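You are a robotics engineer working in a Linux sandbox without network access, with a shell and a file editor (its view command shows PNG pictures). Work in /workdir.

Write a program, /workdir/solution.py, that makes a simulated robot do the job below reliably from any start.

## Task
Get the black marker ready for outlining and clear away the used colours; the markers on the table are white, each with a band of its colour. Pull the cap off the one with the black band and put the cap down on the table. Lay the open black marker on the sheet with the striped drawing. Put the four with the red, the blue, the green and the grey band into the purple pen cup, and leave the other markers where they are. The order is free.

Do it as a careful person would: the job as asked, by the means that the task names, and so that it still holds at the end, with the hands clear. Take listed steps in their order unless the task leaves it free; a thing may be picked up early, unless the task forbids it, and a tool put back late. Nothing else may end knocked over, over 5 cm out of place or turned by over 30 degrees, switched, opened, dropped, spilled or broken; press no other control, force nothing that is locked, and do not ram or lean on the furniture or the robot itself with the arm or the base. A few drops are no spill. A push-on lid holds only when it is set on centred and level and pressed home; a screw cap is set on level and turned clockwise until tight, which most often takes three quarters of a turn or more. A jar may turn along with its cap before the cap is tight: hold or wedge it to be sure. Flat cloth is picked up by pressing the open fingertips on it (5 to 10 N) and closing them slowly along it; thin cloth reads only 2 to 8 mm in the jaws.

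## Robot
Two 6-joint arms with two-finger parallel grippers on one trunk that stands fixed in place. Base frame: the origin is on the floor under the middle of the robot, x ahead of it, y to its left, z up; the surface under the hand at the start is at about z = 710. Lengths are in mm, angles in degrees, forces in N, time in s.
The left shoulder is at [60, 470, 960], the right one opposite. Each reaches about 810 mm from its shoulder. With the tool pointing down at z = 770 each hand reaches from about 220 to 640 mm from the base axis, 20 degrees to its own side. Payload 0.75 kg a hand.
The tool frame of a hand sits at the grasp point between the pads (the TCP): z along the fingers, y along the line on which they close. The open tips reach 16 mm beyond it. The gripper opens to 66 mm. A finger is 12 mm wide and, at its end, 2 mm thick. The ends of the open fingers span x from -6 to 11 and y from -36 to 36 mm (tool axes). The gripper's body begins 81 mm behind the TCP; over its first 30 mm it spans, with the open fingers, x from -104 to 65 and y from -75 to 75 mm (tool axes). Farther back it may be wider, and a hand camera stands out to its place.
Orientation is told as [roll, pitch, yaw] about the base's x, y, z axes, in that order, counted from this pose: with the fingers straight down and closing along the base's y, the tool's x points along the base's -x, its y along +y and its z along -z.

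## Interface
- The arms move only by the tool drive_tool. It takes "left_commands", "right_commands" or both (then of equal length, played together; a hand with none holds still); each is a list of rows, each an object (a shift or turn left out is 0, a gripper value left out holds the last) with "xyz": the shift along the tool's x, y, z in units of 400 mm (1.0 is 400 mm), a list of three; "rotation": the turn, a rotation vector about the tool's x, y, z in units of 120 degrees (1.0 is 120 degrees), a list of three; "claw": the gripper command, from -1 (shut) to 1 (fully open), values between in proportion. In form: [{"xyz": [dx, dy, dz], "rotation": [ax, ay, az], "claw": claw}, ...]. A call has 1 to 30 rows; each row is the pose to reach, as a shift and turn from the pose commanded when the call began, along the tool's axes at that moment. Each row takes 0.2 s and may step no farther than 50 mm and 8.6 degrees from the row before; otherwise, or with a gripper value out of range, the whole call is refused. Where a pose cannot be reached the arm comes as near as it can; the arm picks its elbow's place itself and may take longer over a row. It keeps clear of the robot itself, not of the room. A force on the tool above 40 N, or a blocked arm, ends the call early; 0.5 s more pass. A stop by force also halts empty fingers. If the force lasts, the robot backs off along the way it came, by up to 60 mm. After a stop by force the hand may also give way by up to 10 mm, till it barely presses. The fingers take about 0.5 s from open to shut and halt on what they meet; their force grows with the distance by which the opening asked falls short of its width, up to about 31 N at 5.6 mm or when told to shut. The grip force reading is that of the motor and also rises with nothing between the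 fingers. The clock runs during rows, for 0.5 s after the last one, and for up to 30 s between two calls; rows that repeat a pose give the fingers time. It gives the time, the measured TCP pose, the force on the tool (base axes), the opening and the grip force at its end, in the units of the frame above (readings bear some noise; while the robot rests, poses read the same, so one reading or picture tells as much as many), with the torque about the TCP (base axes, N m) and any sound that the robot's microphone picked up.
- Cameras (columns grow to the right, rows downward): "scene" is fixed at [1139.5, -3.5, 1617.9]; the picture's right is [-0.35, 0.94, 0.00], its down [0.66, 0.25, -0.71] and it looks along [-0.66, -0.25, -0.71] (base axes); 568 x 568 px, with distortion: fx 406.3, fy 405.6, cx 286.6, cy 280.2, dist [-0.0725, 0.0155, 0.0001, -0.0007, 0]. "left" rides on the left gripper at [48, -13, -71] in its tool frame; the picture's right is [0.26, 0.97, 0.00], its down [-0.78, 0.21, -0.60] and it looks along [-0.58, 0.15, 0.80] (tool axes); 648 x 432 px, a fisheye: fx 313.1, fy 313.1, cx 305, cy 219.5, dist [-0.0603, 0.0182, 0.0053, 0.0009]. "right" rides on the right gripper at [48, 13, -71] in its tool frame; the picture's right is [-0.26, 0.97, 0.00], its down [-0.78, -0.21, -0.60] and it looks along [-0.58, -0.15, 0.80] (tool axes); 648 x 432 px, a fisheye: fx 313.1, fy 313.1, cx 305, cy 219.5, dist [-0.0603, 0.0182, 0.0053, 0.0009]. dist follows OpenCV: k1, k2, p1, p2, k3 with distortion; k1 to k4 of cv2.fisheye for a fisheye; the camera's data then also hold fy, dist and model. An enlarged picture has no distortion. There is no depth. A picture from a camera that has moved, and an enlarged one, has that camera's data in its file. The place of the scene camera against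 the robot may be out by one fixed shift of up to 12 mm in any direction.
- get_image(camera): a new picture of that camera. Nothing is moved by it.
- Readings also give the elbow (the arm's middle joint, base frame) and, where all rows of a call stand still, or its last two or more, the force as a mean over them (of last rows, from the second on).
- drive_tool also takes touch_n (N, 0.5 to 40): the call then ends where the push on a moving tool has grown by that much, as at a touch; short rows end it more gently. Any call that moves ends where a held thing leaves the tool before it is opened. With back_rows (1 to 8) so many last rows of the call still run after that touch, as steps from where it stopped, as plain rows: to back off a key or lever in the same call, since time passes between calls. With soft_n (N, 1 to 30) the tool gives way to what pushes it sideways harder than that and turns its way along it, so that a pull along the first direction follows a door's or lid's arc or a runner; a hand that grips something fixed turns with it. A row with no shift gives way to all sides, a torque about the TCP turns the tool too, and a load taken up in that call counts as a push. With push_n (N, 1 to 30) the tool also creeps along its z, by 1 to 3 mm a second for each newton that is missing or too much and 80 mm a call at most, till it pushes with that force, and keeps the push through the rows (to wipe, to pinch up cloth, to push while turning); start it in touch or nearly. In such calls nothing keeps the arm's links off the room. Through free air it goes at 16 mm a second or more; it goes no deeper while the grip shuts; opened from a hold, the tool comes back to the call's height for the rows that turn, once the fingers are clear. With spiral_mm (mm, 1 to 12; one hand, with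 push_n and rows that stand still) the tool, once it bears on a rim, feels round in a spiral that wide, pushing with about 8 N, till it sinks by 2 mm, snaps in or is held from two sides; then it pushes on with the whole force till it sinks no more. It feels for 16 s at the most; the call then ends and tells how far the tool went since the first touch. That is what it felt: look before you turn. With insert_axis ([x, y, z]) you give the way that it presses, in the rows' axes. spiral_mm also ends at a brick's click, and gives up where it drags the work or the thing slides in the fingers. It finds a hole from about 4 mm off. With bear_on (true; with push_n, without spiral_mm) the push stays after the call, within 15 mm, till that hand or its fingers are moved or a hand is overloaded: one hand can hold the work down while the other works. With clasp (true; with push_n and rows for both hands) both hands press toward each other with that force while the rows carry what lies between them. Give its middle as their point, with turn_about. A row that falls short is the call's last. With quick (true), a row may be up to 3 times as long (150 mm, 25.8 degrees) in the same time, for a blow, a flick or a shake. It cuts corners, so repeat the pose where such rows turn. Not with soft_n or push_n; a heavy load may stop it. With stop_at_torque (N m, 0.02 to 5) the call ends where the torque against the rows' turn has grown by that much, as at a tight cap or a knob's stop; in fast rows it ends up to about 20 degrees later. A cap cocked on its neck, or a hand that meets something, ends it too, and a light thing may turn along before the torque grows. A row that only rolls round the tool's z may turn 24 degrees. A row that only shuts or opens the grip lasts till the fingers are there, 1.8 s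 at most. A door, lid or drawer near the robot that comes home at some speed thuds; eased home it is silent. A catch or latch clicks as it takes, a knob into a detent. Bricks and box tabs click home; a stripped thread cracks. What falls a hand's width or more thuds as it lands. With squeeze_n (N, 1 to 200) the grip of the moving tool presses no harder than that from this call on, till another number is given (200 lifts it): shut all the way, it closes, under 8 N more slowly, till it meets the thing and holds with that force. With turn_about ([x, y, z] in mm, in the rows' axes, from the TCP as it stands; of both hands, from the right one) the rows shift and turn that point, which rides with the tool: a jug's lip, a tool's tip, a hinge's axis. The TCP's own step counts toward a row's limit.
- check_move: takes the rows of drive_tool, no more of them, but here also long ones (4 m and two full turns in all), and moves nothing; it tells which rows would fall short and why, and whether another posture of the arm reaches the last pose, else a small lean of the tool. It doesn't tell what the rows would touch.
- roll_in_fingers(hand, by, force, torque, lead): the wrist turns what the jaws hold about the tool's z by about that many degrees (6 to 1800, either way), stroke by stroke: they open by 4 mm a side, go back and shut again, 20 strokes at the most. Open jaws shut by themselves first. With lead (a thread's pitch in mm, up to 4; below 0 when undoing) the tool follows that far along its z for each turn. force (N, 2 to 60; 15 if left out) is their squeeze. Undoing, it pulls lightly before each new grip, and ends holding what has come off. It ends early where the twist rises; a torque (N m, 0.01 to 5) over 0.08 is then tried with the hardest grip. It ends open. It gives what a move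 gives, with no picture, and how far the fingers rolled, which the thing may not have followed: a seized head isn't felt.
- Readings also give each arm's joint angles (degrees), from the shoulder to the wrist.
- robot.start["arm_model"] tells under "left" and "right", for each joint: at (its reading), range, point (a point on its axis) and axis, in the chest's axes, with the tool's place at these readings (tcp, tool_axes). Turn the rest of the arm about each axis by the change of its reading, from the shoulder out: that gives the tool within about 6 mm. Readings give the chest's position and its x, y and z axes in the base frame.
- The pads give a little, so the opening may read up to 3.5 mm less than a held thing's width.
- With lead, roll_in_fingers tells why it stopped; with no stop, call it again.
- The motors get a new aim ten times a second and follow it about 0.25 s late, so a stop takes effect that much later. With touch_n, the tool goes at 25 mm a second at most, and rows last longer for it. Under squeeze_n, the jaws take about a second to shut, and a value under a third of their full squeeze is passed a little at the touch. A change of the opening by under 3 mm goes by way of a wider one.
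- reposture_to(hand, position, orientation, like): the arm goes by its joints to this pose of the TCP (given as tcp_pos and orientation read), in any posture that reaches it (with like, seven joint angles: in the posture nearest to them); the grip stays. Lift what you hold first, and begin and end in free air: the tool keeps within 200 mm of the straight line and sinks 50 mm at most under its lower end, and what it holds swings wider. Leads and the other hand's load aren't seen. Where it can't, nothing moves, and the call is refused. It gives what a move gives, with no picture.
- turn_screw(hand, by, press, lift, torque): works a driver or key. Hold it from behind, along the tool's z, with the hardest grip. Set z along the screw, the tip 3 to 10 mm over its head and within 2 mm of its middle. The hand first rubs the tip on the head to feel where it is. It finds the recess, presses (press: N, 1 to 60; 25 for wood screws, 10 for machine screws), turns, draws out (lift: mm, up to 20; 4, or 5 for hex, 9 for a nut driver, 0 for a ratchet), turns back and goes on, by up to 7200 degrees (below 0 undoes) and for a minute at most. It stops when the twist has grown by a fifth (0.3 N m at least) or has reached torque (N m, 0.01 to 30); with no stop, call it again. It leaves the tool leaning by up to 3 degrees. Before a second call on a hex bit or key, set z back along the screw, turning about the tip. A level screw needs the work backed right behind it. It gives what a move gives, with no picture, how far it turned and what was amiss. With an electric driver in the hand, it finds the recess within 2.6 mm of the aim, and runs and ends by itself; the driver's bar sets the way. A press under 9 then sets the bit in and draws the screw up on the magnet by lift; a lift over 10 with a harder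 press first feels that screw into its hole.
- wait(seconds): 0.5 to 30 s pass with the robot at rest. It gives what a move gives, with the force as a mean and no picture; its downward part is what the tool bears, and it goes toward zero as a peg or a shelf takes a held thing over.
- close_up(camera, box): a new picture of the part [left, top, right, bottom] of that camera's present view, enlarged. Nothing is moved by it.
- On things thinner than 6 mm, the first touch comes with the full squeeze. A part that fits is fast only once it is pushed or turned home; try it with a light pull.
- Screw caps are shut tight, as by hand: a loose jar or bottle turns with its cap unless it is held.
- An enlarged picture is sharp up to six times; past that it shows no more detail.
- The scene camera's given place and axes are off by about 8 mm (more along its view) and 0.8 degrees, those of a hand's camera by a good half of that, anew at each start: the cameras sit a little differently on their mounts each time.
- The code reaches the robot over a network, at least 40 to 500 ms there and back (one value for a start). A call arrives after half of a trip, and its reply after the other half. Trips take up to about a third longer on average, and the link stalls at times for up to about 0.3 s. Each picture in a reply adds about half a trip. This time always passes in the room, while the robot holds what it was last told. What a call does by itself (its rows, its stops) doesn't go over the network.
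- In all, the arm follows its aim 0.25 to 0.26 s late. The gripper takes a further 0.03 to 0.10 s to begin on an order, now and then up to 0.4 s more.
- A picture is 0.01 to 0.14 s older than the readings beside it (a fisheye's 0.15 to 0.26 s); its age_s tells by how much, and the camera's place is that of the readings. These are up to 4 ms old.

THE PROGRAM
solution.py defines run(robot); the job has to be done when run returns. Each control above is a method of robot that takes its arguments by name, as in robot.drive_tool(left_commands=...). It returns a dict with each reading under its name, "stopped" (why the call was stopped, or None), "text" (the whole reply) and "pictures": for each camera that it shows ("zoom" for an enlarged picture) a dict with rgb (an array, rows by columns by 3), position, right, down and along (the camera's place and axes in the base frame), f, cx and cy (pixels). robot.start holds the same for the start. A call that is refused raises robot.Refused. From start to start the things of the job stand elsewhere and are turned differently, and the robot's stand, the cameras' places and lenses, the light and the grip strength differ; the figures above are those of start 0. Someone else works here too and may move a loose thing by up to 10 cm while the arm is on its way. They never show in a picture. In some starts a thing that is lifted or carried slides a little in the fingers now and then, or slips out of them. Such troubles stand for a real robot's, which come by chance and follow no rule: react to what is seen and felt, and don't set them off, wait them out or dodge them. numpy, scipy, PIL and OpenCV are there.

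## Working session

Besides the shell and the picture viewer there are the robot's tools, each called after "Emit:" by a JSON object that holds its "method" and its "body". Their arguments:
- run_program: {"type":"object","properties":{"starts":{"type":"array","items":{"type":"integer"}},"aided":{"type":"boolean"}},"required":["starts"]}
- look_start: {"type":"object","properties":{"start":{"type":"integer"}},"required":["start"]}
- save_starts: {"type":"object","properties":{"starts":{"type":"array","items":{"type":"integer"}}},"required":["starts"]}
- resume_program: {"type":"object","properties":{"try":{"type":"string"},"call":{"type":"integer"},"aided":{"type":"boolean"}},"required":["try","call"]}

Start 0 reads:
time_s: 0.0
left_tcp_pos: [341.6, 93.5, 1024.0]
left_orientation: [0.6, 0.4, -0.1]
left_force: [-0.3, -0.7, 0.0]
left_torque: [-0.04, 0.02, 0.01]
left_finger_gap: 66.1
left_grip_force: 0.0
left_joint angles: [53.2, 23.3, 0.0, 64.5, 0.0, 93.0, 53.1]
left_elbow: [160.9, 329.9, 1212.8]
right_tcp_pos: [358.2, -216.4, 1061.0]
right_orientation: [-0.4, 0.4, 0.0]
right_force: [0.5, -0.2, 0.3]
right_torque: [-0.07, 0.02, -0.03]
right_finger_gap: 65.8
right_grip_force: 0.0
right_joint angles: [40.4, 6.6, 0.0, 81.6, 0.0, 92.4, 40.3]
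right_elbow: [131.3, -408.8, 1253.1]
chest position: [0.0, -0.1, 960.1]
chest axes: [[1.0, -0.0002, 0.0], [0.0002, 1.0, 0.0], [0.0, 0.0, 1.0]]
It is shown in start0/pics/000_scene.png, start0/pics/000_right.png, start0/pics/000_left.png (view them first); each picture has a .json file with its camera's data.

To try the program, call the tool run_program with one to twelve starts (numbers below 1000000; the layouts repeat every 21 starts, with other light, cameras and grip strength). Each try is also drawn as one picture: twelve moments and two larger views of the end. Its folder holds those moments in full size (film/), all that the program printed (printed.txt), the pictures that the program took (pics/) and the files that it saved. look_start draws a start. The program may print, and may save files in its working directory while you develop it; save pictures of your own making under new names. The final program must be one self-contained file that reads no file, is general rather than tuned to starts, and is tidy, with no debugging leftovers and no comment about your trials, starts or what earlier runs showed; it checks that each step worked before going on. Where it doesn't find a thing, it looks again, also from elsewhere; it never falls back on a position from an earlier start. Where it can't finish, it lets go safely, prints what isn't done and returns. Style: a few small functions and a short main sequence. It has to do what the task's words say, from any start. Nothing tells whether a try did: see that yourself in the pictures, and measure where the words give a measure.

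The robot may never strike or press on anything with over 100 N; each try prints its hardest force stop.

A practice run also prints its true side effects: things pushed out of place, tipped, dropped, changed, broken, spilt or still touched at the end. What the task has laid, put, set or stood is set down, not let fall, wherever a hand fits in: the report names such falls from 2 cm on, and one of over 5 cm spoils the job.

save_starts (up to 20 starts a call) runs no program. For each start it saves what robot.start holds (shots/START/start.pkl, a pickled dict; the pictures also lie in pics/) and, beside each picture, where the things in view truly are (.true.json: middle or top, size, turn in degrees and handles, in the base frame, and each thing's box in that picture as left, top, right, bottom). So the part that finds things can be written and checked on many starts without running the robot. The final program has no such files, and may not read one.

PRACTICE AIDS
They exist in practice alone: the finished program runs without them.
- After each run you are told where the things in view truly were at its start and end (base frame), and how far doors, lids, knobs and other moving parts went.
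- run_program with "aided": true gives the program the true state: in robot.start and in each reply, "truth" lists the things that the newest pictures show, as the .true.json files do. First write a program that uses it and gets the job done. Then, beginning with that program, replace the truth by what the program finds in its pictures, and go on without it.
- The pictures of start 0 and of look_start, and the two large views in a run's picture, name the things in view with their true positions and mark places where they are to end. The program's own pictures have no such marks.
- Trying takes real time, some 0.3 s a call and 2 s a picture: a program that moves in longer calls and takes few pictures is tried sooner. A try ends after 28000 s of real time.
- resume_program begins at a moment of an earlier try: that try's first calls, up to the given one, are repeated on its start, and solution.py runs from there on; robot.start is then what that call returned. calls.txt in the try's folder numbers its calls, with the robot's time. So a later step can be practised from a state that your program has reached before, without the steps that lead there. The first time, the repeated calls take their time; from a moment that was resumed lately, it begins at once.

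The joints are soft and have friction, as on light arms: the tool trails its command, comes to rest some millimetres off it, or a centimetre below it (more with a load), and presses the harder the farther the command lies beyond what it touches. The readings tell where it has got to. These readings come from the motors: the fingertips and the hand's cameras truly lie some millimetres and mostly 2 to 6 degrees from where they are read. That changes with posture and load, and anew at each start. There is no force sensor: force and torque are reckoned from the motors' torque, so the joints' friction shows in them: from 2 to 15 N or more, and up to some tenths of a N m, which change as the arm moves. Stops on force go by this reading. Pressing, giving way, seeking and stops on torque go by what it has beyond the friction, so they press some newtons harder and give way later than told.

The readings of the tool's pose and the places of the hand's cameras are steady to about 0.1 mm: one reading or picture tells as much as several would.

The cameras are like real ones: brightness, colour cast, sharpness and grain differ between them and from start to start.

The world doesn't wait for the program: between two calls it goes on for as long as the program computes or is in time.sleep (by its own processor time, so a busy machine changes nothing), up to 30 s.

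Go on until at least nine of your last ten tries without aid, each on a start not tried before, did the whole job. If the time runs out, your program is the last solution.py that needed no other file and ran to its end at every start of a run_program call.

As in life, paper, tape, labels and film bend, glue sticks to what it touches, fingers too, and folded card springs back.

```bash
cd /workdir; ls -laR . | head -50; cat start0/pics/*.json; nproc; free -g; python3 -c "import sys,cv2,numpy,scipy; print(sys.version, cv2.__version__, numpy.__version__, scipy.__version__)"
```

```text
.:
total 16
drwxr-xr-x  4 agent agent 4096 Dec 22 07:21 .
drwxr-xr-x 22 root  root  4096 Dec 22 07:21 ..
drwxr-xr-x  2 agent agent 4096 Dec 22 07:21 pics
drwxr-xr-x  3 agent agent 4096 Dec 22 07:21 start0

./pics:
total 8
drwxr-xr-x 2 agent agent 4096 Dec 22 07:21 .
drwxr-xr-x 4 agent agent 4096 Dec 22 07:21 ..

./start0:
total 12
drwxr-xr-x 3 agent agent 4096 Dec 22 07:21 .
drwxr-xr-x 4 agent agent 4096 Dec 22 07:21 ..
drwxr-xr-x 2 agent agent 4096 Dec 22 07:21 pics

./start0/pics:
total 1088
drwxr-xr-x 2 agent agent   4096 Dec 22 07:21 .
drwxr-xr-x 3 agent agent   4096 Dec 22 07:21 ..
-rw-r--r-- 1 agent agent    268 Jan  1  1970 000_left.json
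-rw-r--r-- 1 agent agent 347299 Jan  1  1970 000_left.png
-rw-r--r-- 1 agent agent    273 Jan  1  1970 000_right.json
-rw-r--r-- 1 agent agent 353652 Jan  1  1970 000_right.png
-rw-r--r-- 1 agent agent    275 Jan  1  1970 000_scene.json
-rw-r--r-- 1 agent agent 389103 Jan  1  1970 000_scene.png
{"position": [294.9, 79.4, 1095.5], "right": [-0.2554, 0.9667, 0.0147], "down": [0.7803, 0.197, 0.5936], "along": [0.571, 0.163, -0.8046], "f": 313.1, "cx": 305.0, "cy": 219.5, "fy": 313.1, "dist": [-0.0603, 0.0182, 0.0053, 0.0009], "model": "fisheye", "age_s": 0.227}{"position": [311.1, -202.8, 1132.5], "right": [0.2548, 0.967, -0.0059], "down": [0.7803, -0.2019, 0.5919], "along": [0.5711, -0.1553, -0.806], "f": 313.1, "cx": 305.0, "cy": 219.5, "fy": 313.1, "dist": [-0.0603, 0.0182, 0.0053, 0.0009], "model": "fisheye", "age_s": 0.177}{"position": [1139.5, -3.5, 1617.9], "right": [-0.3508, 0.9365, 0.0], "down": [0.6625, 0.2482, -0.7068], "along": [-0.6619, -0.2479, -0.7074], "f": 406.3, "cx": 286.6, "cy": 280.2, "fy": 405.6, "dist": [-0.0725, 0.0155, 0.0001, -0.0007, 0], "model": "radial", "age_s": 0.117}2
               total        used        free      shared  buff/cache   available
Mem:               3           0           3           0           0           3
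Swap:              0           0           0
3.13.15 (main, Aug  5 2026, 12:25:43) [GCC 15.3.0] 4.12.0 2.3.5 1.16.1
```

View /workdir/start0/pics/000_scene.png

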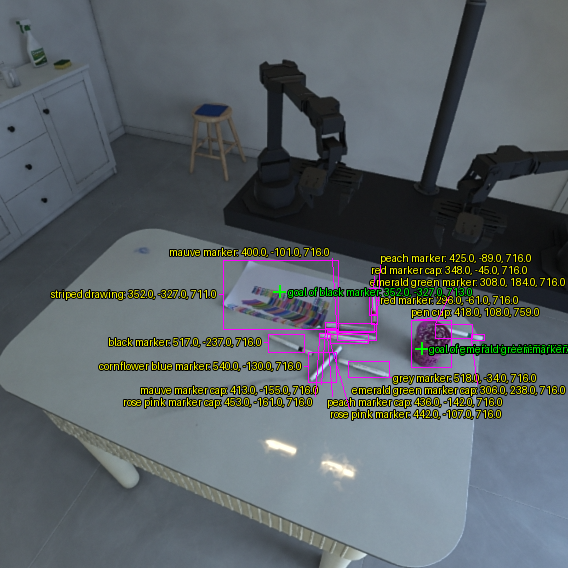

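View /workdir/start0/pics/000_right.png

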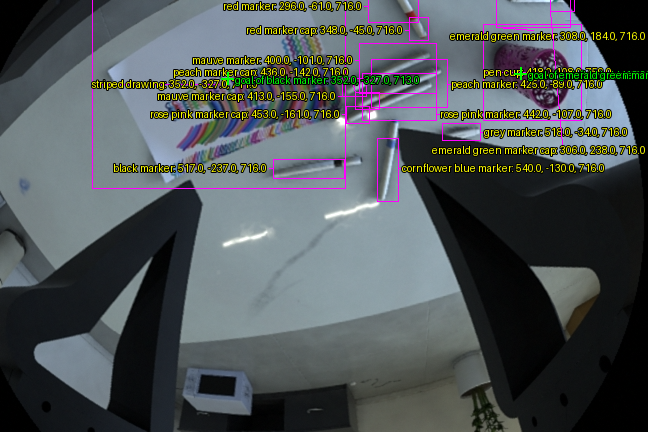

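View /workdir/start0/pics/000_left.png

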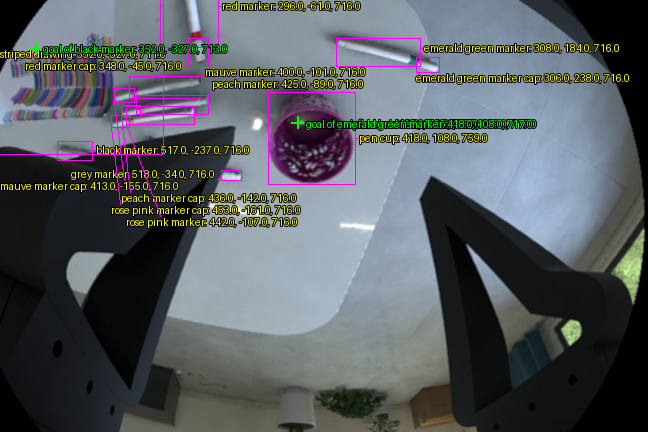

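Emit:
{"method": "save_starts", "body": {"starts": [0,1,2,3,4,5,6,7,8,9,10,11,12,13,14,15,16,17,18,19]}}

```text
shots/0: start.pkl, pics/000_scene.true.json, pics/000_right.true.json, pics/000_left.true.json
shots/1: start.pkl, pics/000_scene.true.json, pics/000_right.true.json, pics/000_left.true.json
shots/2: start.pkl, pics/000_scene.true.json, pics/000_right.true.json, pics/000_left.true.json
shots/3: start.pkl, pics/000_scene.true.json, pics/000_right.true.json, pics/000_left.true.json
shots/4: start.pkl, pics/000_scene.true.json, pics/000_right.true.json, pics/000_left.true.json
shots/5: start.pkl, pics/000_scene.true.json, pics/000_right.true.json, pics/000_left.true.json
shots/6: start.pkl, pics/000_scene.true.json, pics/000_right.true.json, pics/000_left.true.json
shots/7: start.pkl, pics/000_scene.true.json, pics/000_right.true.json, pics/000_left.true.json
shots/8: start.pkl, pics/000_scene.true.json, pics/000_right.true.json, pics/000_left.true.json
shots/9: start.pkl, pics/000_scene.true.json, pics/000_right.true.json, pics/000_left.true.json
shots/10: start.pkl, pics/000_scene.true.json, pics/000_right.true.json, pics/000_left.true.json
shots/11: start.pkl, pics/000_scene.true.json, pics/000_right.true.json, pics/000_left.true.json
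shots/12: start.pkl, pics/000_scene.true.json, pics/000_right.true.json, pics/000_left.true.json
shots/13: start.pkl, pics/000_scene.true.json, pics/000_right.true.json, pics/000_left.true.json
shots/14: start.pkl, pics/000_scene.true.json, pics/000_right.true.json, pics/000_left.true.json
shots/15: start.pkl, pics/000_scene.true.json, pics/000_right.true.json, pics/000_left.true.json
shots/16: start.pkl, pics/000_scene.true.json, pics/000_right.true.json, pics/000_left.true.json
shots/17: start.pkl, pics/000_scene.true.json, pics/000_right.true.json, pics/000_left.true.json
shots/18: start.pkl, pics/000_scene.true.json, pics/000_right.true.json, pics/000_left.true.json
shots/19: start.pkl, pics/000_scene.true.json, pics/000_right.true.json, pics/000_left.true.json
```

```bash
cd /workdir; ls -R shots/0; cat shots/0/pics/000_scene.true.json; python3 -c "
import pickle
s=pickle.load(open('shots/0/start.pkl','rb'))
for k,v in s.items():
    if k=='pictures':
        for c,p in v.items(): print(c,{a:(b if a!='rgb' else b.shape) for a,b in p.items()})
    else: print(k,repr(v))
"
```

```text
shots/0:
pics
start.pkl

shots/0/pics:
000_left.json
000_left.png
000_left.true.json
000_right.json
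000_right.png
000_right.true.json
000_scene.json
000_scene.png
000_scene.true.json
{"time_s": 0.0, "things": [{"name": "black marker", "centre": [517.0, -237.0, 716.0], "size": [12.0, 13.0, 128.0], "yaw": -88.0, "tilt": 90, "foot_top_z": [710.0, 722.0], "box": [268, 334, 304, 352]}, {"name": "white table", "top": [440.0, -355.0, 710.0], "size": [1000.0, 420.0], "yaw": -90.0}, {"name": "striped drawing", "centre": [352.0, -327.0, 711.0], "corners": [[463.0, -467.0, 726.0], [436.0, -177.0, 724.0], [240.0, -184.0, 710.0], [255.0, -479.0, 719.0]], "top_z": 730.0, "own_corners": [[240.0, -184.0, 710.0], [255.0, -479.0, 719.0], [463.0, -467.0, 726.0], [438.0, -181.0, 730.0]], "lies_open": 1.0, "box": [223, 260, 338, 329]}, {"name": "red marker", "centre": [296.0, -61.0, 716.0], "size": [12.0, 13.0, 128.0], "yaw": -177.0, "tilt": 90, "foot_top_z": [710.0, 722.0], "box": [369, 288, 376, 315]}, {"name": "pen cup", "centre": [418.0, 108.0, 759.0], "size": [86.0, 86.0, 98.0], "yaw": -1.0, "tilt": 0, "foot_top_z": [710.0, 808.0], "box": [411, 320, 451, 367]}, {"name": "grey marker", "centre": [518.0, -34.0, 716.0], "size": [12.0, 13.0, 128.0], "yaw": 79.0, "tilt": 90, "foot_top_z": [710.0, 722.0], "box": [348, 361, 389, 377]}, {"name": "cornflower blue marker", "centre": [540.0, -130.0, 716.0], "size": [12.0, 13.0, 128.0], "yaw": -26.0, "tilt": 90, "foot_top_z": [710.0, 722.0], "box": [308, 352, 336, 382]}, {"name": "emerald green marker", "centre": [308.0, 184.0, 716.0], "size": [12.0, 13.0, 128.0], "yaw": -44.0, "tilt": 90, "foot_top_z": [710.0, 722.0], "box": [435, 324, 472, 338]}, {"name": "red marker cap", "centre": [348.0, -45.0, 716.0], "size": [12.0, 13.0, 30.0], "yaw": -154.0, "tilt": 90, "foot_top_z": [710.0, 722.0], "box": [371, 314, 377, 324]}, {"name": "emerald green marker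 cap", "centre": [306.0, 238.0, 716.0], "size": [12.0, 13.0, 30.0], "yaw": -22.0, "tilt": 90, "foot_top_z": [710.0, 722.0], "box": [471, 334, 484, 340]}, {"name": "mauve marker cap", "centre": [413.0, -155.0, 716.0], "size": [12.0, 13.0, 30.0], "yaw": 87.0, "tilt": 90, "foot_top_z": [710.0, 722.0], "box": [325, 322, 336, 328]}, {"name": "peach marker cap", "centre": [436.0, -142.0, 716.0], "size": [12.0, 13.0, 30.0], "yaw": 103.0, "tilt": 90, "foot_top_z": [710.0, 722.0], "box": [327, 330, 338, 334]}, {"name": "rose pink marker cap", "centre": [453.0, -161.0, 716.0], "size": [12.0, 13.0, 30.0], "yaw": 101.0, "tilt": 90, "foot_top_z": [710.0, 722.0], "box": [319, 333, 330, 338]}, {"name": "peach marker", "centre": [425.0, -89.0, 716.0], "size": [12.0, 13.0, 128.0], "yaw": 101.0, "tilt": 90, "foot_top_z": [710.0, 722.0], "box": [337, 331, 376, 340]}, {"name": "mauve marker", "centre": [400.0, -101.0, 716.0], "size": [12.0, 13.0, 128.0], "yaw": 86.0, "tilt": 90, "foot_top_z": [710.0, 722.0], "box": [336, 323, 374, 332]}, {"name": "rose pink marker", "centre": [442.0, -107.0, 716.0], "size": [12.0, 13.0, 128.0], "yaw": 103.0, "tilt": 90, "foot_top_z": [710.0, 722.0], "box": [330, 334, 368, 343]}]}stopped None
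text 'time_s: 0.0\nleft_tcp_pos: [341.6, 93.5, 1024.0]\nleft_orientation: [0.6, 0.4, -0.1]\nleft_force: [-0.3, -0.7, 0.0]\nleft_torque: [-0.04, 0.02, 0.01]\nleft_finger_gap: 66.1\nleft_grip_force: 0.0\nleft_joint angles: [53.2, 23.3, 0.0, 64.5, 0.0, 93.0, 53.1]\nleft_elbow: [160.9, 329.9, 1212.8]\nright_tcp_pos: [358.2, -216.4, 1061.0]\nright_orientation: [-0.4, 0.4, 0.0]\nright_force: [0.5, -0.2, 0.3]\nright_torque: [-0.07, 0.02, -0.03]\nright_finger_gap: 65.8\nright_grip_force: 0.0\nright_joint angles: [40.4, 6.6, 0.0, 81.6, 0.0, 92.4, 40.3]\nright_elbow: [131.3, -408.8, 1253.1]\nchest position: [0.0, -0.1, 960.1]\nchest axes: [[1.0, -0.0002, 0.0], [0.0002, 1.0, 0.0], [0.0, 0.0, 1.0]]'
time_s 0.0
left_tcp_pos [341.6, 93.5, 1024.0]
left_orientation [0.6, 0.4, -0.1]
left_force [-0.3, -0.7, 0.0]
left_torque [-0.04, 0.02, 0.01]
left_finger_gap 66.1
left_grip_force 0.0
left_joint angles [53.2, 23.3, 0.0, 64.5, 0.0, 93.0, 53.1]
left_elbow [160.9, 329.9, 1212.8]
right_tcp_pos [358.2, -216.4, 1061.0]
right_orientation [-0.4, 0.4, 0.0]
right_force [0.5, -0.2, 0.3]
right_torque [-0.07, 0.02, -0.03]
right_finger_gap 65.8
right_grip_force 0.0
right_joint angles [40.4, 6.6, 0.0, 81.6, 0.0, 92.4, 40.3]
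right_elbow [131.3, -408.8, 1253.1]
chest position [0.0, -0.1, 960.1]
chest axes [[1.0, -0.0002, 0.0], [0.0002, 1.0, 0.0], [0.0, 0.0, 1.0]]
scene {'position': array([1139.5,   -3.5, 1617.9]), 'right': array([-0.3508,  0.9365,  0.    ]), 'down': array([ 0.6625,  0.2482, -0.7068]), 'along': array([-0.6619, -0.2479, -0.7074]), 'f': 406.3, 'cx': 286.6, 'cy': 280.2, 'fy': 405.6, 'dist': array([-0.0725,  0.0155,  0.0001, -0.0007,  0.    ]), 'model': 'radial', 'age_s': 0.117, 'rgb': (568, 568, 3)}
right {'position': array([ 311.1, -202.8, 1132.5]), 'right': array([ 0.2548,  0.967 , -0.0059]), 'down': array([ 0.7803, -0.2019,  0.5919]), 'along': array([ 0.5711, -0.1553, -0.806 ]), 'f': 313.1, 'cx': 305.0, 'cy': 219.5, 'fy': 313.1, 'dist': array([-0.0603,  0.0182,  0.0053,  0.0009]), 'model': 'fisheye', 'age_s': 0.177, 'rgb': (432, 648, 3)}
left {'position': array([ 294.9,   79.4, 1095.5]), 'right': array([-0.2554,  0.9667,  0.0147]), 'down': array([0.7803, 0.197 , 0.5936]), 'along': array([ 0.571 ,  0.163 , -0.8046]), 'f': 313.1, 'cx': 305.0, 'cy': 219.5, 'fy': 313.1, 'dist': array([-0.0603,  0.0182,  0.0053,  0.0009]), 'model': 'fisheye', 'age_s': 0.227, 'rgb': (432, 648, 3)}
arm_model {'left': {'at': [53.21, 23.25, 0.0, 64.53, -0.01, 92.99, 53.08], 'range': [[-175.0, 175.0], [-104.0, 70.0], [0.0, 0.0], [2.0, 178.0], [-175.0, 175.0], [-105.0, 126.0], [-175.0, 175.0]], 'point': [[60.0, 470.0, -48.0], [60.0, 470.0, 0.0], [60.0, 470.0, 0.0], [163.7, 331.3, 252.1], [283.4, 171.3, 259.9], [343.2, 91.3, 263.7], [342.4, 92.4, 159.0]], 'axis': [[0.0, 0.0, -1.0], [0.8008, 0.5989, 0.0], [0.0, 0.0, 0.0], [0.8008, 0.5989, 0.0], [-0.5984, 0.8002, -0.0387], [0.8008, 0.5989, 0.0002], [0.0079, -0.0109, 0.9999]], 'slides': [False, False, False, False, False, False, False], 'tcp': [341.7, 93.5,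 64.0], 'tool_axes': [[-1.0, 0.0014, 0.0071], [0.0015, 0.9999, 0.0109], [-0.0071, 0.0109, -0.9999]]}, 'right': {'at': [40.4, 6.6, 0.0, 81.58, 0.0, 92.39, 40.34], 'range': [[-175.0, 175.0], [-104.0, 70.0], [0.0, 0.0], [2.0, 178.0], [-175.0, 175.0], [-105.0, 126.0], [-175.0, 175.0]], 'point': [[60.0, -470.0, -48.1], [60.0, -470.0, 0.0], [60.0, -470.0, 0.0], [131.3, -409.3, 291.2], [283.5, -279.7, 297.6], [359.6, -215.0, 300.7], [358.8, -215.6, 196.0]], 'axis': [[0.0, 0.0, 1.0], [-0.6482, 0.7615, 0.0], [0.0, 0.0, 0.0], [-0.6482, 0.7615, 0.0], [0.7611, 0.6478, 0.0319], [-0.6482, 0.7615, 0.0], [-0.0075, -0.0064, -1.0]], 'slides': [False, False, False, False, False, False, False], 'tcp': [358.2, -216.2, 101.0], 'tool_axes': [[-1.0, -0.0003, 0.0067], [-0.0003, 1.0, -0.0064], [-0.0067, -0.0064, -1.0]]}}
```

Emit:
{"method": "save_starts", "body": {"starts": [20]}}

```text
shots/20: start.pkl, pics/000_scene.true.json, pics/000_right.true.json, pics/000_left.true.json
```

```bash
cd /workdir; python3 -c "
import json,pickle
for i in range(21):
    t=json.load(open(f'shots/{i}/pics/000_scene.true.json'))['things']
    s=pickle.load(open(f'shots/{i}/start.pkl','rb'))
    print('==',i,s['left_tcp_pos'],s['right_tcp_pos'],s['chest position'],s['pictures']['scene']['position'],s['arm_model']['left']['point'][1])
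    for x in sorted(t,key=lambda x:x['name']):
        if 'centre' in x: print('   ',x['name'],x['centre'],x.get('yaw'),x.get('size') if 'marker' not in x['name'] else '', x.get('corners',''))
        else: print('   ',x)
"
python3 -c "
from PIL import Image
for k in range(2):
    W=Image.new('RGB',(568*4,568*3))
    for j in range(12):
        i=k*12+j
        if i>20: break
        W.paste(Image.open(f'/workdir/shots/{i}/pics/000_scene.png'),(568*(j%4),568*(j//4)))
    W.save(f'/tmp/m{k}.png')
"
```

```text
== 0 [341.6, 93.5, 1024.0] [358.2, -216.4, 1061.0] [0.0, -0.1, 960.1] [1139.5   -3.5 1617.9] [60.0, 470.0, 0.0]
    black marker [517.0, -237.0, 716.0] -88.0  
    cornflower blue marker [540.0, -130.0, 716.0] -26.0  
    emerald green marker [308.0, 184.0, 716.0] -44.0  
    emerald green marker cap [306.0, 238.0, 716.0] -22.0  
    grey marker [518.0, -34.0, 716.0] 79.0  
    mauve marker [400.0, -101.0, 716.0] 86.0  
    mauve marker cap [413.0, -155.0, 716.0] 87.0  
    peach marker [425.0, -89.0, 716.0] 101.0  
    peach marker cap [436.0, -142.0, 716.0] 103.0  
    pen cup [418.0, 108.0, 759.0] -1.0 [86.0, 86.0, 98.0] 
    red marker [296.0, -61.0, 716.0] -177.0  
    red marker cap [348.0, -45.0, 716.0] -154.0  
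    rose pink marker [442.0, -107.0, 716.0] 103.0  
    rose pink marker cap [453.0, -161.0, 716.0] 101.0  
    striped drawing [352.0, -327.0, 711.0] None None [[463.0, -467.0, 726.0], [436.0, -177.0, 724.0], [240.0, -184.0, 710.0], [255.0, -479.0, 719.0]]
    {'name': 'white table', 'top': [440.0, -355.0, 710.0], 'size': [1000.0, 420.0], 'yaw': -90.0}
== 1 [274.4, 93.8, 1061.6] [360.0, -212.7, 1016.0] [0.0, 0.0, 959.9] [ 528.4  675.6 1466.2] [60.0, 470.0, 0.0]
    black marker [517.0, -187.0, 716.0] -88.0  
    black marker cap [522.0, -133.0, 716.0] -101.0  
    cornflower blue marker [540.0, -80.0, 716.0] -26.0  
    cornflower blue marker cap [488.0, -62.0, 716.0] -16.0  
    emerald green marker [308.0, 234.0, 716.0] -44.0  
    grey marker [518.0, 16.0, 716.0] 79.0  
    mauve marker [400.0, -51.0, 716.0] 86.0  
    mauve marker cap [413.0, -105.0, 716.0] 87.0  
    peach marker [425.0, -39.0, 716.0] 101.0  
    peach marker cap [436.0, -92.0, 716.0] 103.0  
    pen cup [402.0, 154.0, 759.0] -166.0 [86.0, 86.0, 98.0] 
    red marker [296.0, -11.0, 716.0] -177.0  
    rose pink marker [442.0, -57.0, 716.0] 103.0  
    rose pink marker cap [453.0, -111.0, 716.0] 101.0  
    striped drawing [352.0, -277.0, 711.0] None None [[463.0, -417.0, 726.0], [436.0, -127.0, 724.0], [240.0, -134.0, 710.0], [255.0, -429.0, 719.0]]
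    {'name': 'white table', 'top': [440.0, -305.0, 710.0], 'size': [1000.0, 420.0], 'yaw': -90.0}
== 2 [338.8, 101.8, 993.8] [399.6, -297.4, 1072.2] [-0.1, -0.0, 959.8] [1139.8   27.7 1654.3] [60.0, 470.0, 0.0]
    black marker [567.0, -237.0, 716.0] -88.0  
    cornflower blue marker [590.0, -130.0, 716.0] -26.0  
    emerald green marker [358.0, 184.0, 716.0] -44.0  
    emerald green marker cap [356.0, 238.0, 716.0] -22.0  
    grey marker [568.0, -34.0, 716.0] 79.0  
    mauve marker [450.0, -101.0, 716.0] 86.0  
    mauve marker cap [463.0, -155.0, 716.0] 87.0  
    peach marker [475.0, -89.0, 716.0] 101.0  
    peach marker cap [486.0, -142.0, 716.0] 103.0  
    pen cup [343.0, 47.0, 759.0] -77.0 [86.0, 86.0, 98.0] 
    red marker [346.0, -61.0, 716.0] -177.0  
    red marker cap [398.0, -45.0, 716.0] -154.0  
    rose pink marker [492.0, -107.0, 716.0] 103.0  
    rose pink marker cap [503.0, -161.0, 716.0] 101.0  
    striped drawing [402.0, -327.0, 711.0] None None [[513.0, -467.0, 726.0], [486.0, -177.0, 724.0], [290.0, -184.0, 710.0], [305.0, -479.0, 719.0]]
    {'name': 'white table', 'top': [490.0, -355.0, 710.0], 'size': [1000.0, 420.0], 'yaw': -90.0}
== 3 [265.0, 118.8, 1074.4] [332.3, -122.1, 1021.1] [0.1, 0.1, 959.9] [ 934.  -521.  1790.4] [60.0, 470.0, 0.0]
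    black marker [517.0, -137.0, 716.0] -88.0  
    cornflower blue marker [540.0, -30.0, 716.0] -26.0  
    cornflower blue marker cap [488.0, -12.0, 716.0] -16.0  
    emerald green marker [308.0, 284.0, 716.0] -44.0  
    grey marker [518.0, 66.0, 716.0] 79.0  
    mauve marker [400.0, -1.0, 716.0] 86.0  
    mauve marker cap [413.0, -55.0, 716.0] 87.0  
    peach marker [425.0, 11.0, 716.0] 101.0  
    peach marker cap [436.0, -42.0, 716.0] 103.0  
    pen cup [411.0, 197.0, 759.0] 140.0 [86.0, 86.0, 98.0] 
    red marker [296.0, 39.0, 716.0] -177.0  
    red marker cap [348.0, 55.0, 716.0] -154.0  
    rose pink marker [442.0, -7.0, 716.0] 103.0  
    rose pink marker cap [453.0, -61.0, 716.0] 101.0  
    striped drawing [352.0, -227.0, 711.0] None None [[463.0, -367.0, 726.0], [436.0, -77.0, 724.0], [240.0, -84.0, 710.0], [255.0, -379.0, 719.0]]
    {'name': 'white table', 'top': [440.0, -255.0, 710.0], 'size': [1000.0, 420.0], 'yaw': -90.0}
== 4 [327.2, 136.9, 1032.4] [333.8, -117.5, 1038.0] [0.2, 0.1, 959.9] [ 719.2 -761.5 1786. ] [60.0, 470.0, 0.0]
    black marker [517.0, -137.0, 716.0] -88.0  
    cornflower blue marker [540.0, -30.0, 716.0] -26.0  
    cornflower blue marker cap [488.0, -12.0, 716.0] -16.0  
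    emerald green marker [308.0, 284.0, 716.0] -44.0  
    grey marker [518.0, 66.0, 716.0] 79.0  
    mauve marker [400.0, -1.0, 716.0] 86.0  
    mauve marker cap [413.0, -55.0, 716.0] 87.0  
    peach marker [425.0, 11.0, 716.0] 101.0  
    peach marker cap [436.0, -42.0, 716.0] 103.0  
    pen cup [392.0, 176.0, 759.0] -114.0 [86.0, 86.0, 98.0] 
    red marker [296.0, 39.0, 716.0] -177.0  
    red marker cap [348.0, 55.0, 716.0] -154.0  
    rose pink marker [442.0, -7.0, 716.0] 103.0  
    rose pink marker cap [453.0, -61.0, 716.0] 101.0  
    striped drawing [352.0, -227.0, 711.0] None None [[463.0, -367.0, 726.0], [436.0, -77.0, 724.0], [240.0, -84.0, 710.0], [255.0, -379.0, 719.0]]
    {'name': 'white table', 'top': [440.0, -255.0, 710.0], 'size': [1000.0, 420.0], 'yaw': -90.0}
== 5 [332.9, 120.3, 1027.1] [364.6, -205.0, 1038.5] [-0.0, 0.0, 959.8] [1059.3 -734.  1681.3] [60.0, 470.0, 0.0]
    black marker [567.0, -237.0, 716.0] -88.0  
    cornflower blue marker [590.0, -130.0, 716.0] -26.0  
    emerald green marker [358.0, 184.0, 716.0] -44.0  
    emerald green marker cap [356.0, 238.0, 716.0] -22.0  
    grey marker [568.0, -34.0, 716.0] 79.0  
    mauve marker [450.0, -101.0, 716.0] 86.0  
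    mauve marker cap [463.0, -155.0, 716.0] 87.0  
    peach marker [475.0, -89.0, 716.0] 101.0  
    peach marker cap [486.0, -142.0, 716.0] 103.0  
    pen cup [441.0, 123.0, 759.0] 122.0 [86.0, 86.0, 98.0] 
    red marker [346.0, -61.0, 716.0] -177.0  
    red marker cap [398.0, -45.0, 716.0] -154.0  
    rose pink marker [492.0, -107.0, 716.0] 103.0  
    rose pink marker cap [503.0, -161.0, 716.0] 101.0  
    striped drawing [402.0, -327.0, 711.0] None None [[513.0, -467.0, 726.0], [486.0, -177.0, 724.0], [290.0, -184.0, 710.0], [305.0, -479.0, 719.0]]
    {'name': 'white table', 'top': [490.0, -355.0, 710.0], 'size': [1000.0, 420.0], 'yaw': -90.0}
== 6 [337.7, 106.4, 1040.5] [342.5, -240.3, 1071.3] [-0.1, -0.1, 960.0] [1092.9  308.3 1441.5] [60.0, 470.0, 0.0]
    black marker [517.0, -237.0, 716.0] -88.0  
    cornflower blue marker [540.0, -130.0, 716.0] -26.0  
    emerald green marker [308.0, 184.0, 716.0] -44.0  
    emerald green marker cap [306.0, 238.0, 716.0] -22.0  
    grey marker [518.0, -34.0, 716.0] 79.0  
    mauve marker [400.0, -101.0, 716.0] 86.0  
    mauve marker cap [413.0, -155.0, 716.0] 87.0  
    peach marker [425.0, -89.0, 716.0] 101.0  
    peach marker cap [436.0, -142.0, 716.0] 103.0  
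    pen cup [394.0, 103.0, 759.0] 179.0 [86.0, 86.0, 98.0] 
    red marker [296.0, -61.0, 716.0] -177.0  
    red marker cap [348.0, -45.0, 716.0] -154.0  
    rose pink marker [442.0, -107.0, 716.0] 103.0  
    rose pink marker cap [453.0, -161.0, 716.0] 101.0  
    striped drawing [352.0, -327.0, 711.0] None None [[463.0, -467.0, 726.0], [436.0, -177.0, 724.0], [240.0, -184.0, 710.0], [255.0, -479.0, 719.0]]
    {'name': 'white table', 'top': [440.0, -355.0, 710.0], 'size': [1000.0, 420.0], 'yaw': -90.0}
== 7 [362.8, 207.6, 1039.0] [337.2, -106.1, 993.7] [0.0, 0.1, 960.1] [1219.4 -626.  1994.2] [60.0, 470.0, 0.0]
    black marker [517.0, -137.0, 716.0] -88.0  
    cornflower blue marker [540.0, -30.0, 716.0] -26.0  
    cornflower blue marker cap [488.0, -12.0, 716.0] -16.0  
    emerald green marker [308.0, 284.0, 716.0] -44.0  
    grey marker [518.0, 66.0, 716.0] 79.0  
    mauve marker [400.0, -1.0, 716.0] 86.0  
    mauve marker cap [413.0, -55.0, 716.0] 87.0  
    peach marker [425.0, 11.0, 716.0] 101.0  
    peach marker cap [436.0, -42.0, 716.0] 103.0  
    pen cup [400.0, 180.0, 759.0] -94.0 [86.0, 86.0, 98.0] 
    red marker [296.0, 39.0, 716.0] -177.0  
    red marker cap [348.0, 55.0, 716.0] -154.0  
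    rose pink marker [442.0, -7.0, 716.0] 103.0  
    rose pink marker cap [453.0, -61.0, 716.0] 101.0  
    striped drawing [352.0, -227.0, 711.0] None None [[463.0, -367.0, 726.0], [436.0, -77.0, 724.0], [240.0, -84.0, 710.0], [255.0, -379.0, 719.0]]
    {'name': 'white table', 'top': [440.0, -255.0, 710.0], 'size': [1000.0, 420.0], 'yaw': -90.0}
== 8 [330.6, 128.0, 1058.1] [365.8, -202.4, 1018.2] [-0.1, -0.0, 960.0] [1123.2 -157.3 1689.7] [60.0, 470.0, 0.0]
    black marker [517.0, -187.0, 716.0] -88.0  
    black marker cap [522.0, -133.0, 716.0] -101.0  
    cornflower blue marker [540.0, -80.0, 716.0] -26.0  
    cornflower blue marker cap [488.0, -62.0, 716.0] -16.0  
    emerald green marker [308.0, 234.0, 716.0] -44.0  
    grey marker [518.0, 16.0, 716.0] 79.0  
    mauve marker [400.0, -51.0, 716.0] 86.0  
    mauve marker cap [413.0, -105.0, 716.0] 87.0  
    peach marker [425.0, -39.0, 716.0] 101.0  
    peach marker cap [436.0, -92.0, 716.0] 103.0  
    pen cup [433.0, 143.0, 759.0] -21.0 [86.0, 86.0, 98.0] 
    red marker [296.0, -11.0, 716.0] -177.0  
    rose pink marker [442.0, -57.0, 716.0] 103.0  
    rose pink marker cap [453.0, -111.0, 716.0] 101.0  
    striped drawing [352.0, -277.0, 711.0] None None [[463.0, -417.0, 726.0], [436.0, -127.0, 724.0], [240.0, -134.0, 710.0], [255.0, -429.0, 719.0]]
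    {'name': 'white table', 'top': [440.0, -305.0, 710.0], 'size': [1000.0, 420.0], 'yaw': -90.0}
== 9 [342.0, 91.5, 994.3] [403.6, -227.7, 1015.4] [0.2, 0.1, 959.9] [1004.3  300.9 1599.9] [60.0, 470.0, 0.0]
    black marker [517.0, -187.0, 716.0] -88.0  
    black marker cap [522.0, -133.0, 716.0] -101.0  
    cornflower blue marker [540.0, -80.0, 716.0] -26.0  
    emerald green marker [308.0, 234.0, 716.0] -44.0  
    grey marker [518.0, 16.0, 716.0] 79.0  
    mauve marker [400.0, -51.0, 716.0] 86.0  
    mauve marker cap [413.0, -105.0, 716.0] 87.0  
    peach marker [425.0, -39.0, 716.0] 101.0  
    peach marker cap [436.0, -92.0, 716.0] 103.0  
    pen cup [398.0, 94.0, 759.0] 73.0 [86.0, 86.0, 98.0] 
    red marker [296.0, -11.0, 716.0] -177.0  
    red marker cap [348.0, 5.0, 716.0] -154.0  
    rose pink marker [442.0, -57.0, 716.0] 103.0  
    rose pink marker cap [453.0, -111.0, 716.0] 101.0  
    striped drawing [352.0, -277.0, 711.0] None None [[463.0, -417.0, 726.0], [436.0, -127.0, 724.0], [240.0, -134.0, 710.0], [255.0, -429.0, 719.0]]
    {'name': 'white table', 'top': [440.0, -305.0, 710.0], 'size': [1000.0, 420.0], 'yaw': -90.0}
== 10 [279.4, 77.0, 1048.0] [323.3, -146.4, 1015.7] [0.2, 0.2, 959.8] [1117.6  -58.2 1676.5] [60.0, 470.0, 0.0]
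    black marker [517.0, -187.0, 716.0] -88.0  
    cornflower blue marker [540.0, -80.0, 716.0] -26.0  
    cornflower blue marker cap [488.0, -62.0, 716.0] -16.0  
    emerald green marker [308.0, 234.0, 716.0] -44.0  
    grey marker [518.0, 16.0, 716.0] 79.0  
    mauve marker [400.0, -51.0, 716.0] 86.0  
    mauve marker cap [413.0, -104.0, 716.0] 87.0  
    peach marker [425.0, -39.0, 716.0] 101.0  
    peach marker cap [436.0, -92.0, 716.0] 103.0  
    pen cup [430.0, 98.0, 759.0] 120.0 [86.0, 86.0, 98.0] 
    red marker [296.0, -11.0, 716.0] -177.0  
    red marker cap [348.0, 5.0, 716.0] -154.0  
    rose pink marker [442.0, -57.0, 716.0] 103.0  
    rose pink marker cap [453.0, -111.0, 716.0] 101.0  
    striped drawing [352.0, -276.0, 711.0] None None [[463.0, -417.0, 726.0], [436.0, -127.0, 724.0], [240.0, -133.0, 710.0], [255.0, -429.0, 719.0]]
    {'name': 'white table', 'top': [440.0, -305.0, 710.0], 'size': [1000.0, 420.0], 'yaw': -90.0}
== 11 [338.5, 103.2, 993.9] [326.3, -137.8, 1044.4] [-0.2, 0.1, 959.9] [  404.7 -1143.5  1550.4] [60.0, 470.0, 0.0]
    black marker [517.0, -187.0, 716.0] -88.0  
    cornflower blue marker [540.0, -80.0, 716.0] -26.0  
    emerald green marker [308.0, 234.0, 716.0] -44.0  
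    emerald green marker cap [306.0, 288.0, 716.0] -22.0  
    grey marker [518.0, 16.0, 716.0] 79.0  
    mauve marker [400.0, -51.0, 716.0] 86.0  
    mauve marker cap [413.0, -104.0, 716.0] 87.0  
    peach marker [425.0, -39.0, 716.0] 101.0  
    peach marker cap [436.0, -92.0, 716.0] 103.0  
    pen cup [406.0, 127.0, 759.0] -119.0 [86.0, 86.0, 98.0] 
    red marker [296.0, -11.0, 716.0] -177.0  
    red marker cap [348.0, 5.0, 716.0] -154.0  
    rose pink marker [442.0, -57.0, 716.0] 103.0  
    rose pink marker cap [453.0, -111.0, 716.0] 101.0  
    striped drawing [352.0, -276.0, 711.0] None None [[463.0, -417.0, 726.0], [436.0, -127.0, 724.0], [240.0, -133.0, 710.0], [255.0, -429.0, 719.0]]
    {'name': 'white table', 'top': [440.0, -305.0, 710.0], 'size': [1000.0, 420.0], 'yaw': -90.0}
== 12 [332.7, 121.7, 1055.5] [312.3, -168.0, 1070.7] [-0.0, 0.0, 960.0] [ 854.7  209.7 1773.8] [60.0, 470.0, 0.0]
    black marker [517.0, -187.0, 716.0] -88.0  
    cornflower blue marker [540.0, -80.0, 716.0] -26.0  
    emerald green marker [308.0, 234.0, 716.0] -44.0  
    emerald green marker cap [306.0, 288.0, 716.0] -22.0  
    grey marker [518.0, 16.0, 716.0] 79.0  
    mauve marker [400.0, -51.0, 716.0] 86.0  
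    mauve marker cap [413.0, -105.0, 716.0] 87.0  
    peach marker [425.0, -39.0, 716.0] 101.0  
    peach marker cap [436.0, -92.0, 716.0] 103.0  
    pen cup [448.0, 149.0, 759.0] -70.0 [86.0, 86.0, 98.0] 
    red marker [296.0, -11.0, 716.0] -177.0  
    red marker cap [348.0, 5.0, 716.0] -154.0  
    rose pink marker [442.0, -57.0, 716.0] 103.0  
    rose pink marker cap [453.0, -111.0, 716.0] 101.0  
    striped drawing [352.0, -277.0, 711.0] None None [[463.0, -417.0, 726.0], [436.0, -127.0, 724.0], [240.0, -134.0, 710.0], [255.0, -429.0, 719.0]]
    {'name': 'white table', 'top': [440.0, -305.0, 710.0], 'size': [1000.0, 420.0], 'yaw': -90.0}
== 13 [341.7, 92.6, 994.2] [376.5, -181.8, 994.1] [-0.0, -0.0, 960.0] [1076.7 -364.1 1732.1] [60.0, 470.0, 0.0]
    black marker [517.0, -187.0, 716.0] -88.0  
    black marker cap [522.0, -132.0, 716.0] -101.0  
    cornflower blue marker [540.0, -80.0, 716.0] -26.0  
    emerald green marker [308.0, 234.0, 716.0] -44.0  
    grey marker [518.0, 16.0, 716.0] 79.0  
    mauve marker [400.0, -51.0, 716.0] 86.0  
    mauve marker cap [413.0, -104.0, 716.0] 87.0  
    peach marker [425.0, -39.0, 716.0] 101.0  
    peach marker cap [436.0, -92.0, 716.0] 103.0  
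    pen cup [407.0, 116.0, 759.0] 178.0 [86.0, 86.0, 98.0] 
    red marker [296.0, -11.0, 716.0] -177.0  
    red marker cap [348.0, 5.0, 716.0] -154.0  
    rose pink marker [442.0, -57.0, 716.0] 103.0  
    rose pink marker cap [453.0, -111.0, 716.0] 101.0  
    striped drawing [352.0, -276.0, 711.0] None None [[463.0, -417.0, 726.0], [436.0, -127.0, 724.0], [240.0, -133.0, 710.0], [255.0, -429.0, 719.0]]
    {'name': 'white table', 'top': [440.0, -305.0, 710.0], 'size': [1000.0, 420.0], 'yaw': -90.0}
== 14 [344.4, 82.8, 1014.9] [296.6, -193.8, 1118.1] [-0.0, 0.1, 960.0] [1179.1 -458.2 2094. ] [60.0, 470.0, 0.0]
    black marker [517.0, -237.0, 716.0] -88.0  
    cornflower blue marker [540.0, -130.0, 716.0] -26.0  
    cornflower blue marker cap [488.0, -112.0, 716.0] -16.0  
    emerald green marker [308.0, 184.0, 716.0] -44.0  
    emerald green marker cap [306.0, 238.0, 716.0] -22.0  
    grey marker [518.0, -34.0, 716.0] 79.0  
    grey marker cap [518.0, -88.0, 716.0] -90.0  
    mauve marker [400.0, -101.0, 716.0] 86.0  
    peach marker [425.0, -89.0, 716.0] 101.0  
    peach marker cap [436.0, -142.0, 716.0] 103.0  
    pen cup [388.0, 80.0, 759.0] 120.0 [86.0, 86.0, 98.0] 
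    red marker [296.0, -61.0, 716.0] -177.0  
    red marker cap [348.0, -45.0, 716.0] -154.0  
    rose pink marker [442.0, -107.0, 716.0] 103.0  
    striped drawing [352.0, -326.0, 711.0] None None [[463.0, -467.0, 726.0], [436.0, -177.0, 724.0], [240.0, -183.0, 710.0], [255.0, -479.0, 719.0]]
    {'name': 'white table', 'top': [440.0, -355.0, 710.0], 'size': [1000.0, 420.0], 'yaw': -90.0}
== 15 [276.8, 87.5, 1058.7] [271.7, -101.9, 1078.1] [0.1, -0.1, 960.0] [1060.6 -700.2 1623.3] [60.0, 470.0, 0.0]
    black marker [517.0, -187.0, 716.0] -88.0  
    cornflower blue marker [540.0, -80.0, 716.0] -26.0  
    emerald green marker [308.0, 234.0, 716.0] -44.0  
    emerald green marker cap [306.0, 288.0, 716.0] -22.0  
    grey marker [518.0, 16.0, 716.0] 79.0  
    mauve marker [400.0, -51.0, 716.0] 86.0  
    mauve marker cap [413.0, -104.0, 716.0] 87.0  
    peach marker [425.0, -39.0, 716.0] 101.0  
    peach marker cap [436.0, -92.0, 716.0] 103.0  
    pen cup [445.0, 173.0, 759.0] 136.0 [86.0, 86.0, 98.0] 
    red marker [296.0, -11.0, 716.0] -177.0  
    red marker cap [348.0, 5.0, 716.0] -154.0  
    rose pink marker [442.0, -57.0, 716.0] 103.0  
    rose pink marker cap [453.0, -111.0, 716.0] 101.0  
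    striped drawing [352.0, -276.0, 711.0] None None [[463.0, -417.0, 726.0], [436.0, -127.0, 724.0], [240.0, -133.0, 710.0], [255.0, -429.0, 719.0]]
    {'name': 'white table', 'top': [440.0, -305.0, 710.0], 'size': [1000.0, 420.0], 'yaw': -90.0}
== 16 [265.8, 116.7, 1088.9] [327.3, -134.1, 1031.5] [0.0, -0.1, 959.8] [1111.  -487.5 1667. ] [60.0, 470.0, 0.0]
    black marker [517.0, -187.0, 716.0] -88.0  
    cornflower blue marker [540.0, -80.0, 716.0] -26.0  
    cornflower blue marker cap [488.0, -62.0, 716.0] -16.0  
    emerald green marker [308.0, 234.0, 716.0] -44.0  
    grey marker [518.0, 16.0, 716.0] 79.0  
    mauve marker [400.0, -51.0, 716.0] 86.0  
    mauve marker cap [413.0, -104.0, 716.0] 87.0  
    peach marker [425.0, -39.0, 716.0] 101.0  
    peach marker cap [436.0, -92.0, 716.0] 103.0  
    pen cup [278.0, 83.0, 759.0] -21.0 [86.0, 86.0, 98.0] 
    red marker [296.0, -11.0, 716.0] -177.0  
    red marker cap [348.0, 5.0, 716.0] -154.0  
    rose pink marker [442.0, -57.0, 716.0] 103.0  
    rose pink marker cap [453.0, -111.0, 716.0] 101.0  
    striped drawing [352.0, -276.0, 711.0] None None [[463.0, -417.0, 726.0], [436.0, -127.0, 724.0], [240.0, -133.0, 710.0], [255.0, -429.0, 719.0]]
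    {'name': 'white table', 'top': [440.0, -305.0, 710.0], 'size': [1000.0, 420.0], 'yaw': -90.0}
== 17 [286.8, 42.5, 1038.9] [455.0, -315.6, 1014.9] [0.2, -0.0, 960.0] [ 925.2  306.1 1623.7] [60.0, 470.0, 0.0]
    black marker [517.0, -237.0, 716.0] -88.0  
    black marker cap [522.0, -183.0, 716.0] -101.0  
    cornflower blue marker [540.0, -130.0, 716.0] -26.0  
    cornflower blue marker cap [488.0, -112.0, 716.0] -16.0  
    emerald green marker [308.0, 184.0, 716.0] -44.0  
    grey marker [518.0, -34.0, 716.0] 79.0  
    mauve marker [400.0, -101.0, 716.0] 86.0  
    mauve marker cap [413.0, -155.0, 716.0] 87.0  
    peach marker cap [436.0, -142.0, 716.0] 103.0  
    pen cup [416.0, 118.0, 759.0] -54.0 [86.0, 86.0, 98.0] 
    red marker [296.0, -61.0, 716.0] -177.0  
    red marker cap [348.0, -45.0, 716.0] -154.0  
    rose pink marker [442.0, -107.0, 716.0] 103.0  
    rose pink marker cap [453.0, -161.0, 716.0] 101.0  
    striped drawing [352.0, -327.0, 711.0] None None [[463.0, -467.0, 726.0], [436.0, -177.0, 724.0], [240.0, -184.0, 710.0], [255.0, -479.0, 719.0]]
    {'name': 'white table', 'top': [440.0, -355.0, 710.0], 'size': [1000.0, 420.0], 'yaw': -90.0}
== 18 [341.7, 91.8, 993.1] [324.3, -141.9, 1034.8] [0.0, -0.1, 960.0] [ 869.7 -795.9 1716.3] [60.0, 470.0, 0.0]
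    black marker [517.0, -187.0, 716.0] -88.0  
    cornflower blue marker [540.0, -80.0, 716.0] -26.0  
    emerald green marker [308.0, 234.0, 716.0] -44.0  
    emerald green marker cap [306.0, 288.0, 716.0] -22.0  
    grey marker [518.0, 16.0, 716.0] 79.0  
    mauve marker [400.0, -51.0, 716.0] 86.0  
    mauve marker cap [413.0, -105.0, 716.0] 87.0  
    peach marker [425.0, -39.0, 716.0] 101.0  
    peach marker cap [436.0, -92.0, 716.0] 103.0  
    pen cup [432.0, 113.0, 759.0] -152.0 [86.0, 86.0, 98.0] 
    red marker [296.0, -11.0, 716.0] -177.0  
    red marker cap [348.0, 5.0, 716.0] -154.0  
    rose pink marker [442.0, -57.0, 716.0] 103.0  
    rose pink marker cap [453.0, -111.0, 716.0] 101.0  
    striped drawing [352.0, -277.0, 711.0] None None [[463.0, -417.0, 726.0], [436.0, -127.0, 724.0], [240.0, -134.0, 710.0], [255.0, -429.0, 719.0]]
    {'name': 'white table', 'top': [440.0, -305.0, 710.0], 'size': [1000.0, 420.0], 'yaw': -90.0}
== 19 [270.7, 105.1, 1076.9] [297.7, -191.4, 1101.2] [-0.0, -0.1, 960.1] [1171.7 -229.1 1643.3] [60.0, 470.0, 0.0]
    black marker [517.0, -187.0, 716.0] -88.0  
    cornflower blue marker [540.0, -80.0, 716.0] -26.0  
    emerald green marker [308.0, 234.0, 716.0] -44.0  
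    emerald green marker cap [306.0, 288.0, 716.0] -22.0  
    grey marker [518.0, 16.0, 716.0] 79.0  
    mauve marker [400.0, -51.0, 716.0] 86.0  
    mauve marker cap [413.0, -104.0, 716.0] 87.0  
    peach marker [425.0, -39.0, 716.0] 101.0  
    peach marker cap [436.0, -92.0, 716.0] 103.0  
    pen cup [305.0, 87.0, 759.0] 1.0 [86.0, 86.0, 98.0] 
    red marker [296.0, -11.0, 716.0] -177.0  
    red marker cap [348.0, 5.0, 716.0] -154.0  
    rose pink marker [442.0, -57.0, 716.0] 103.0  
    rose pink marker cap [453.0, -111.0, 716.0] 101.0  
    striped drawing [352.0, -276.0, 711.0] None None [[463.0, -417.0, 726.0], [436.0, -127.0, 724.0], [240.0, -133.0, 710.0], [255.0, -429.0, 719.0]]
    {'name': 'white table', 'top': [440.0, -305.0, 710.0], 'size': [1000.0, 420.0], 'yaw': -90.0}
== 20 [327.7, 134.7, 1014.7] [368.7, -197.8, 1035.9] [0.0, 0.1, 960.2] [ 987.1 -319.1 1808.4] [60.0, 470.0, 0.0]
    black marker [517.0, -187.0, 716.0] -88.0  
    cornflower blue marker [540.0, -80.0, 716.0] -26.0  
    emerald green marker [308.0, 234.0, 716.0] -44.0  
    emerald green marker cap [306.0, 288.0, 716.0] -22.0  
    grey marker [518.0, 16.0, 716.0] 79.0  
    mauve marker [400.0, -51.0, 716.0] 86.0  
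    mauve marker cap [413.0, -105.0, 716.0] 87.0  
    peach marker [425.0, -39.0, 716.0] 101.0  
    peach marker cap [436.0, -92.0, 716.0] 103.0  
    pen cup [423.0, 125.0, 759.0] 79.0 [86.0, 86.0, 98.0] 
    red marker [296.0, -11.0, 716.0] -177.0  
    red marker cap [348.0, 5.0, 716.0] -154.0  
    rose pink marker [442.0, -57.0, 716.0] 103.0  
    rose pink marker cap [453.0, -111.0, 716.0] 101.0  
    striped drawing [352.0, -277.0, 711.0] None None [[463.0, -417.0, 726.0], [436.0, -127.0, 724.0], [240.0, -134.0, 710.0], [255.0, -429.0, 719.0]]
    {'name': 'white table', 'top': [440.0, -305.0, 710.0], 'size': [1000.0, 420.0], 'yaw': -90.0}
```

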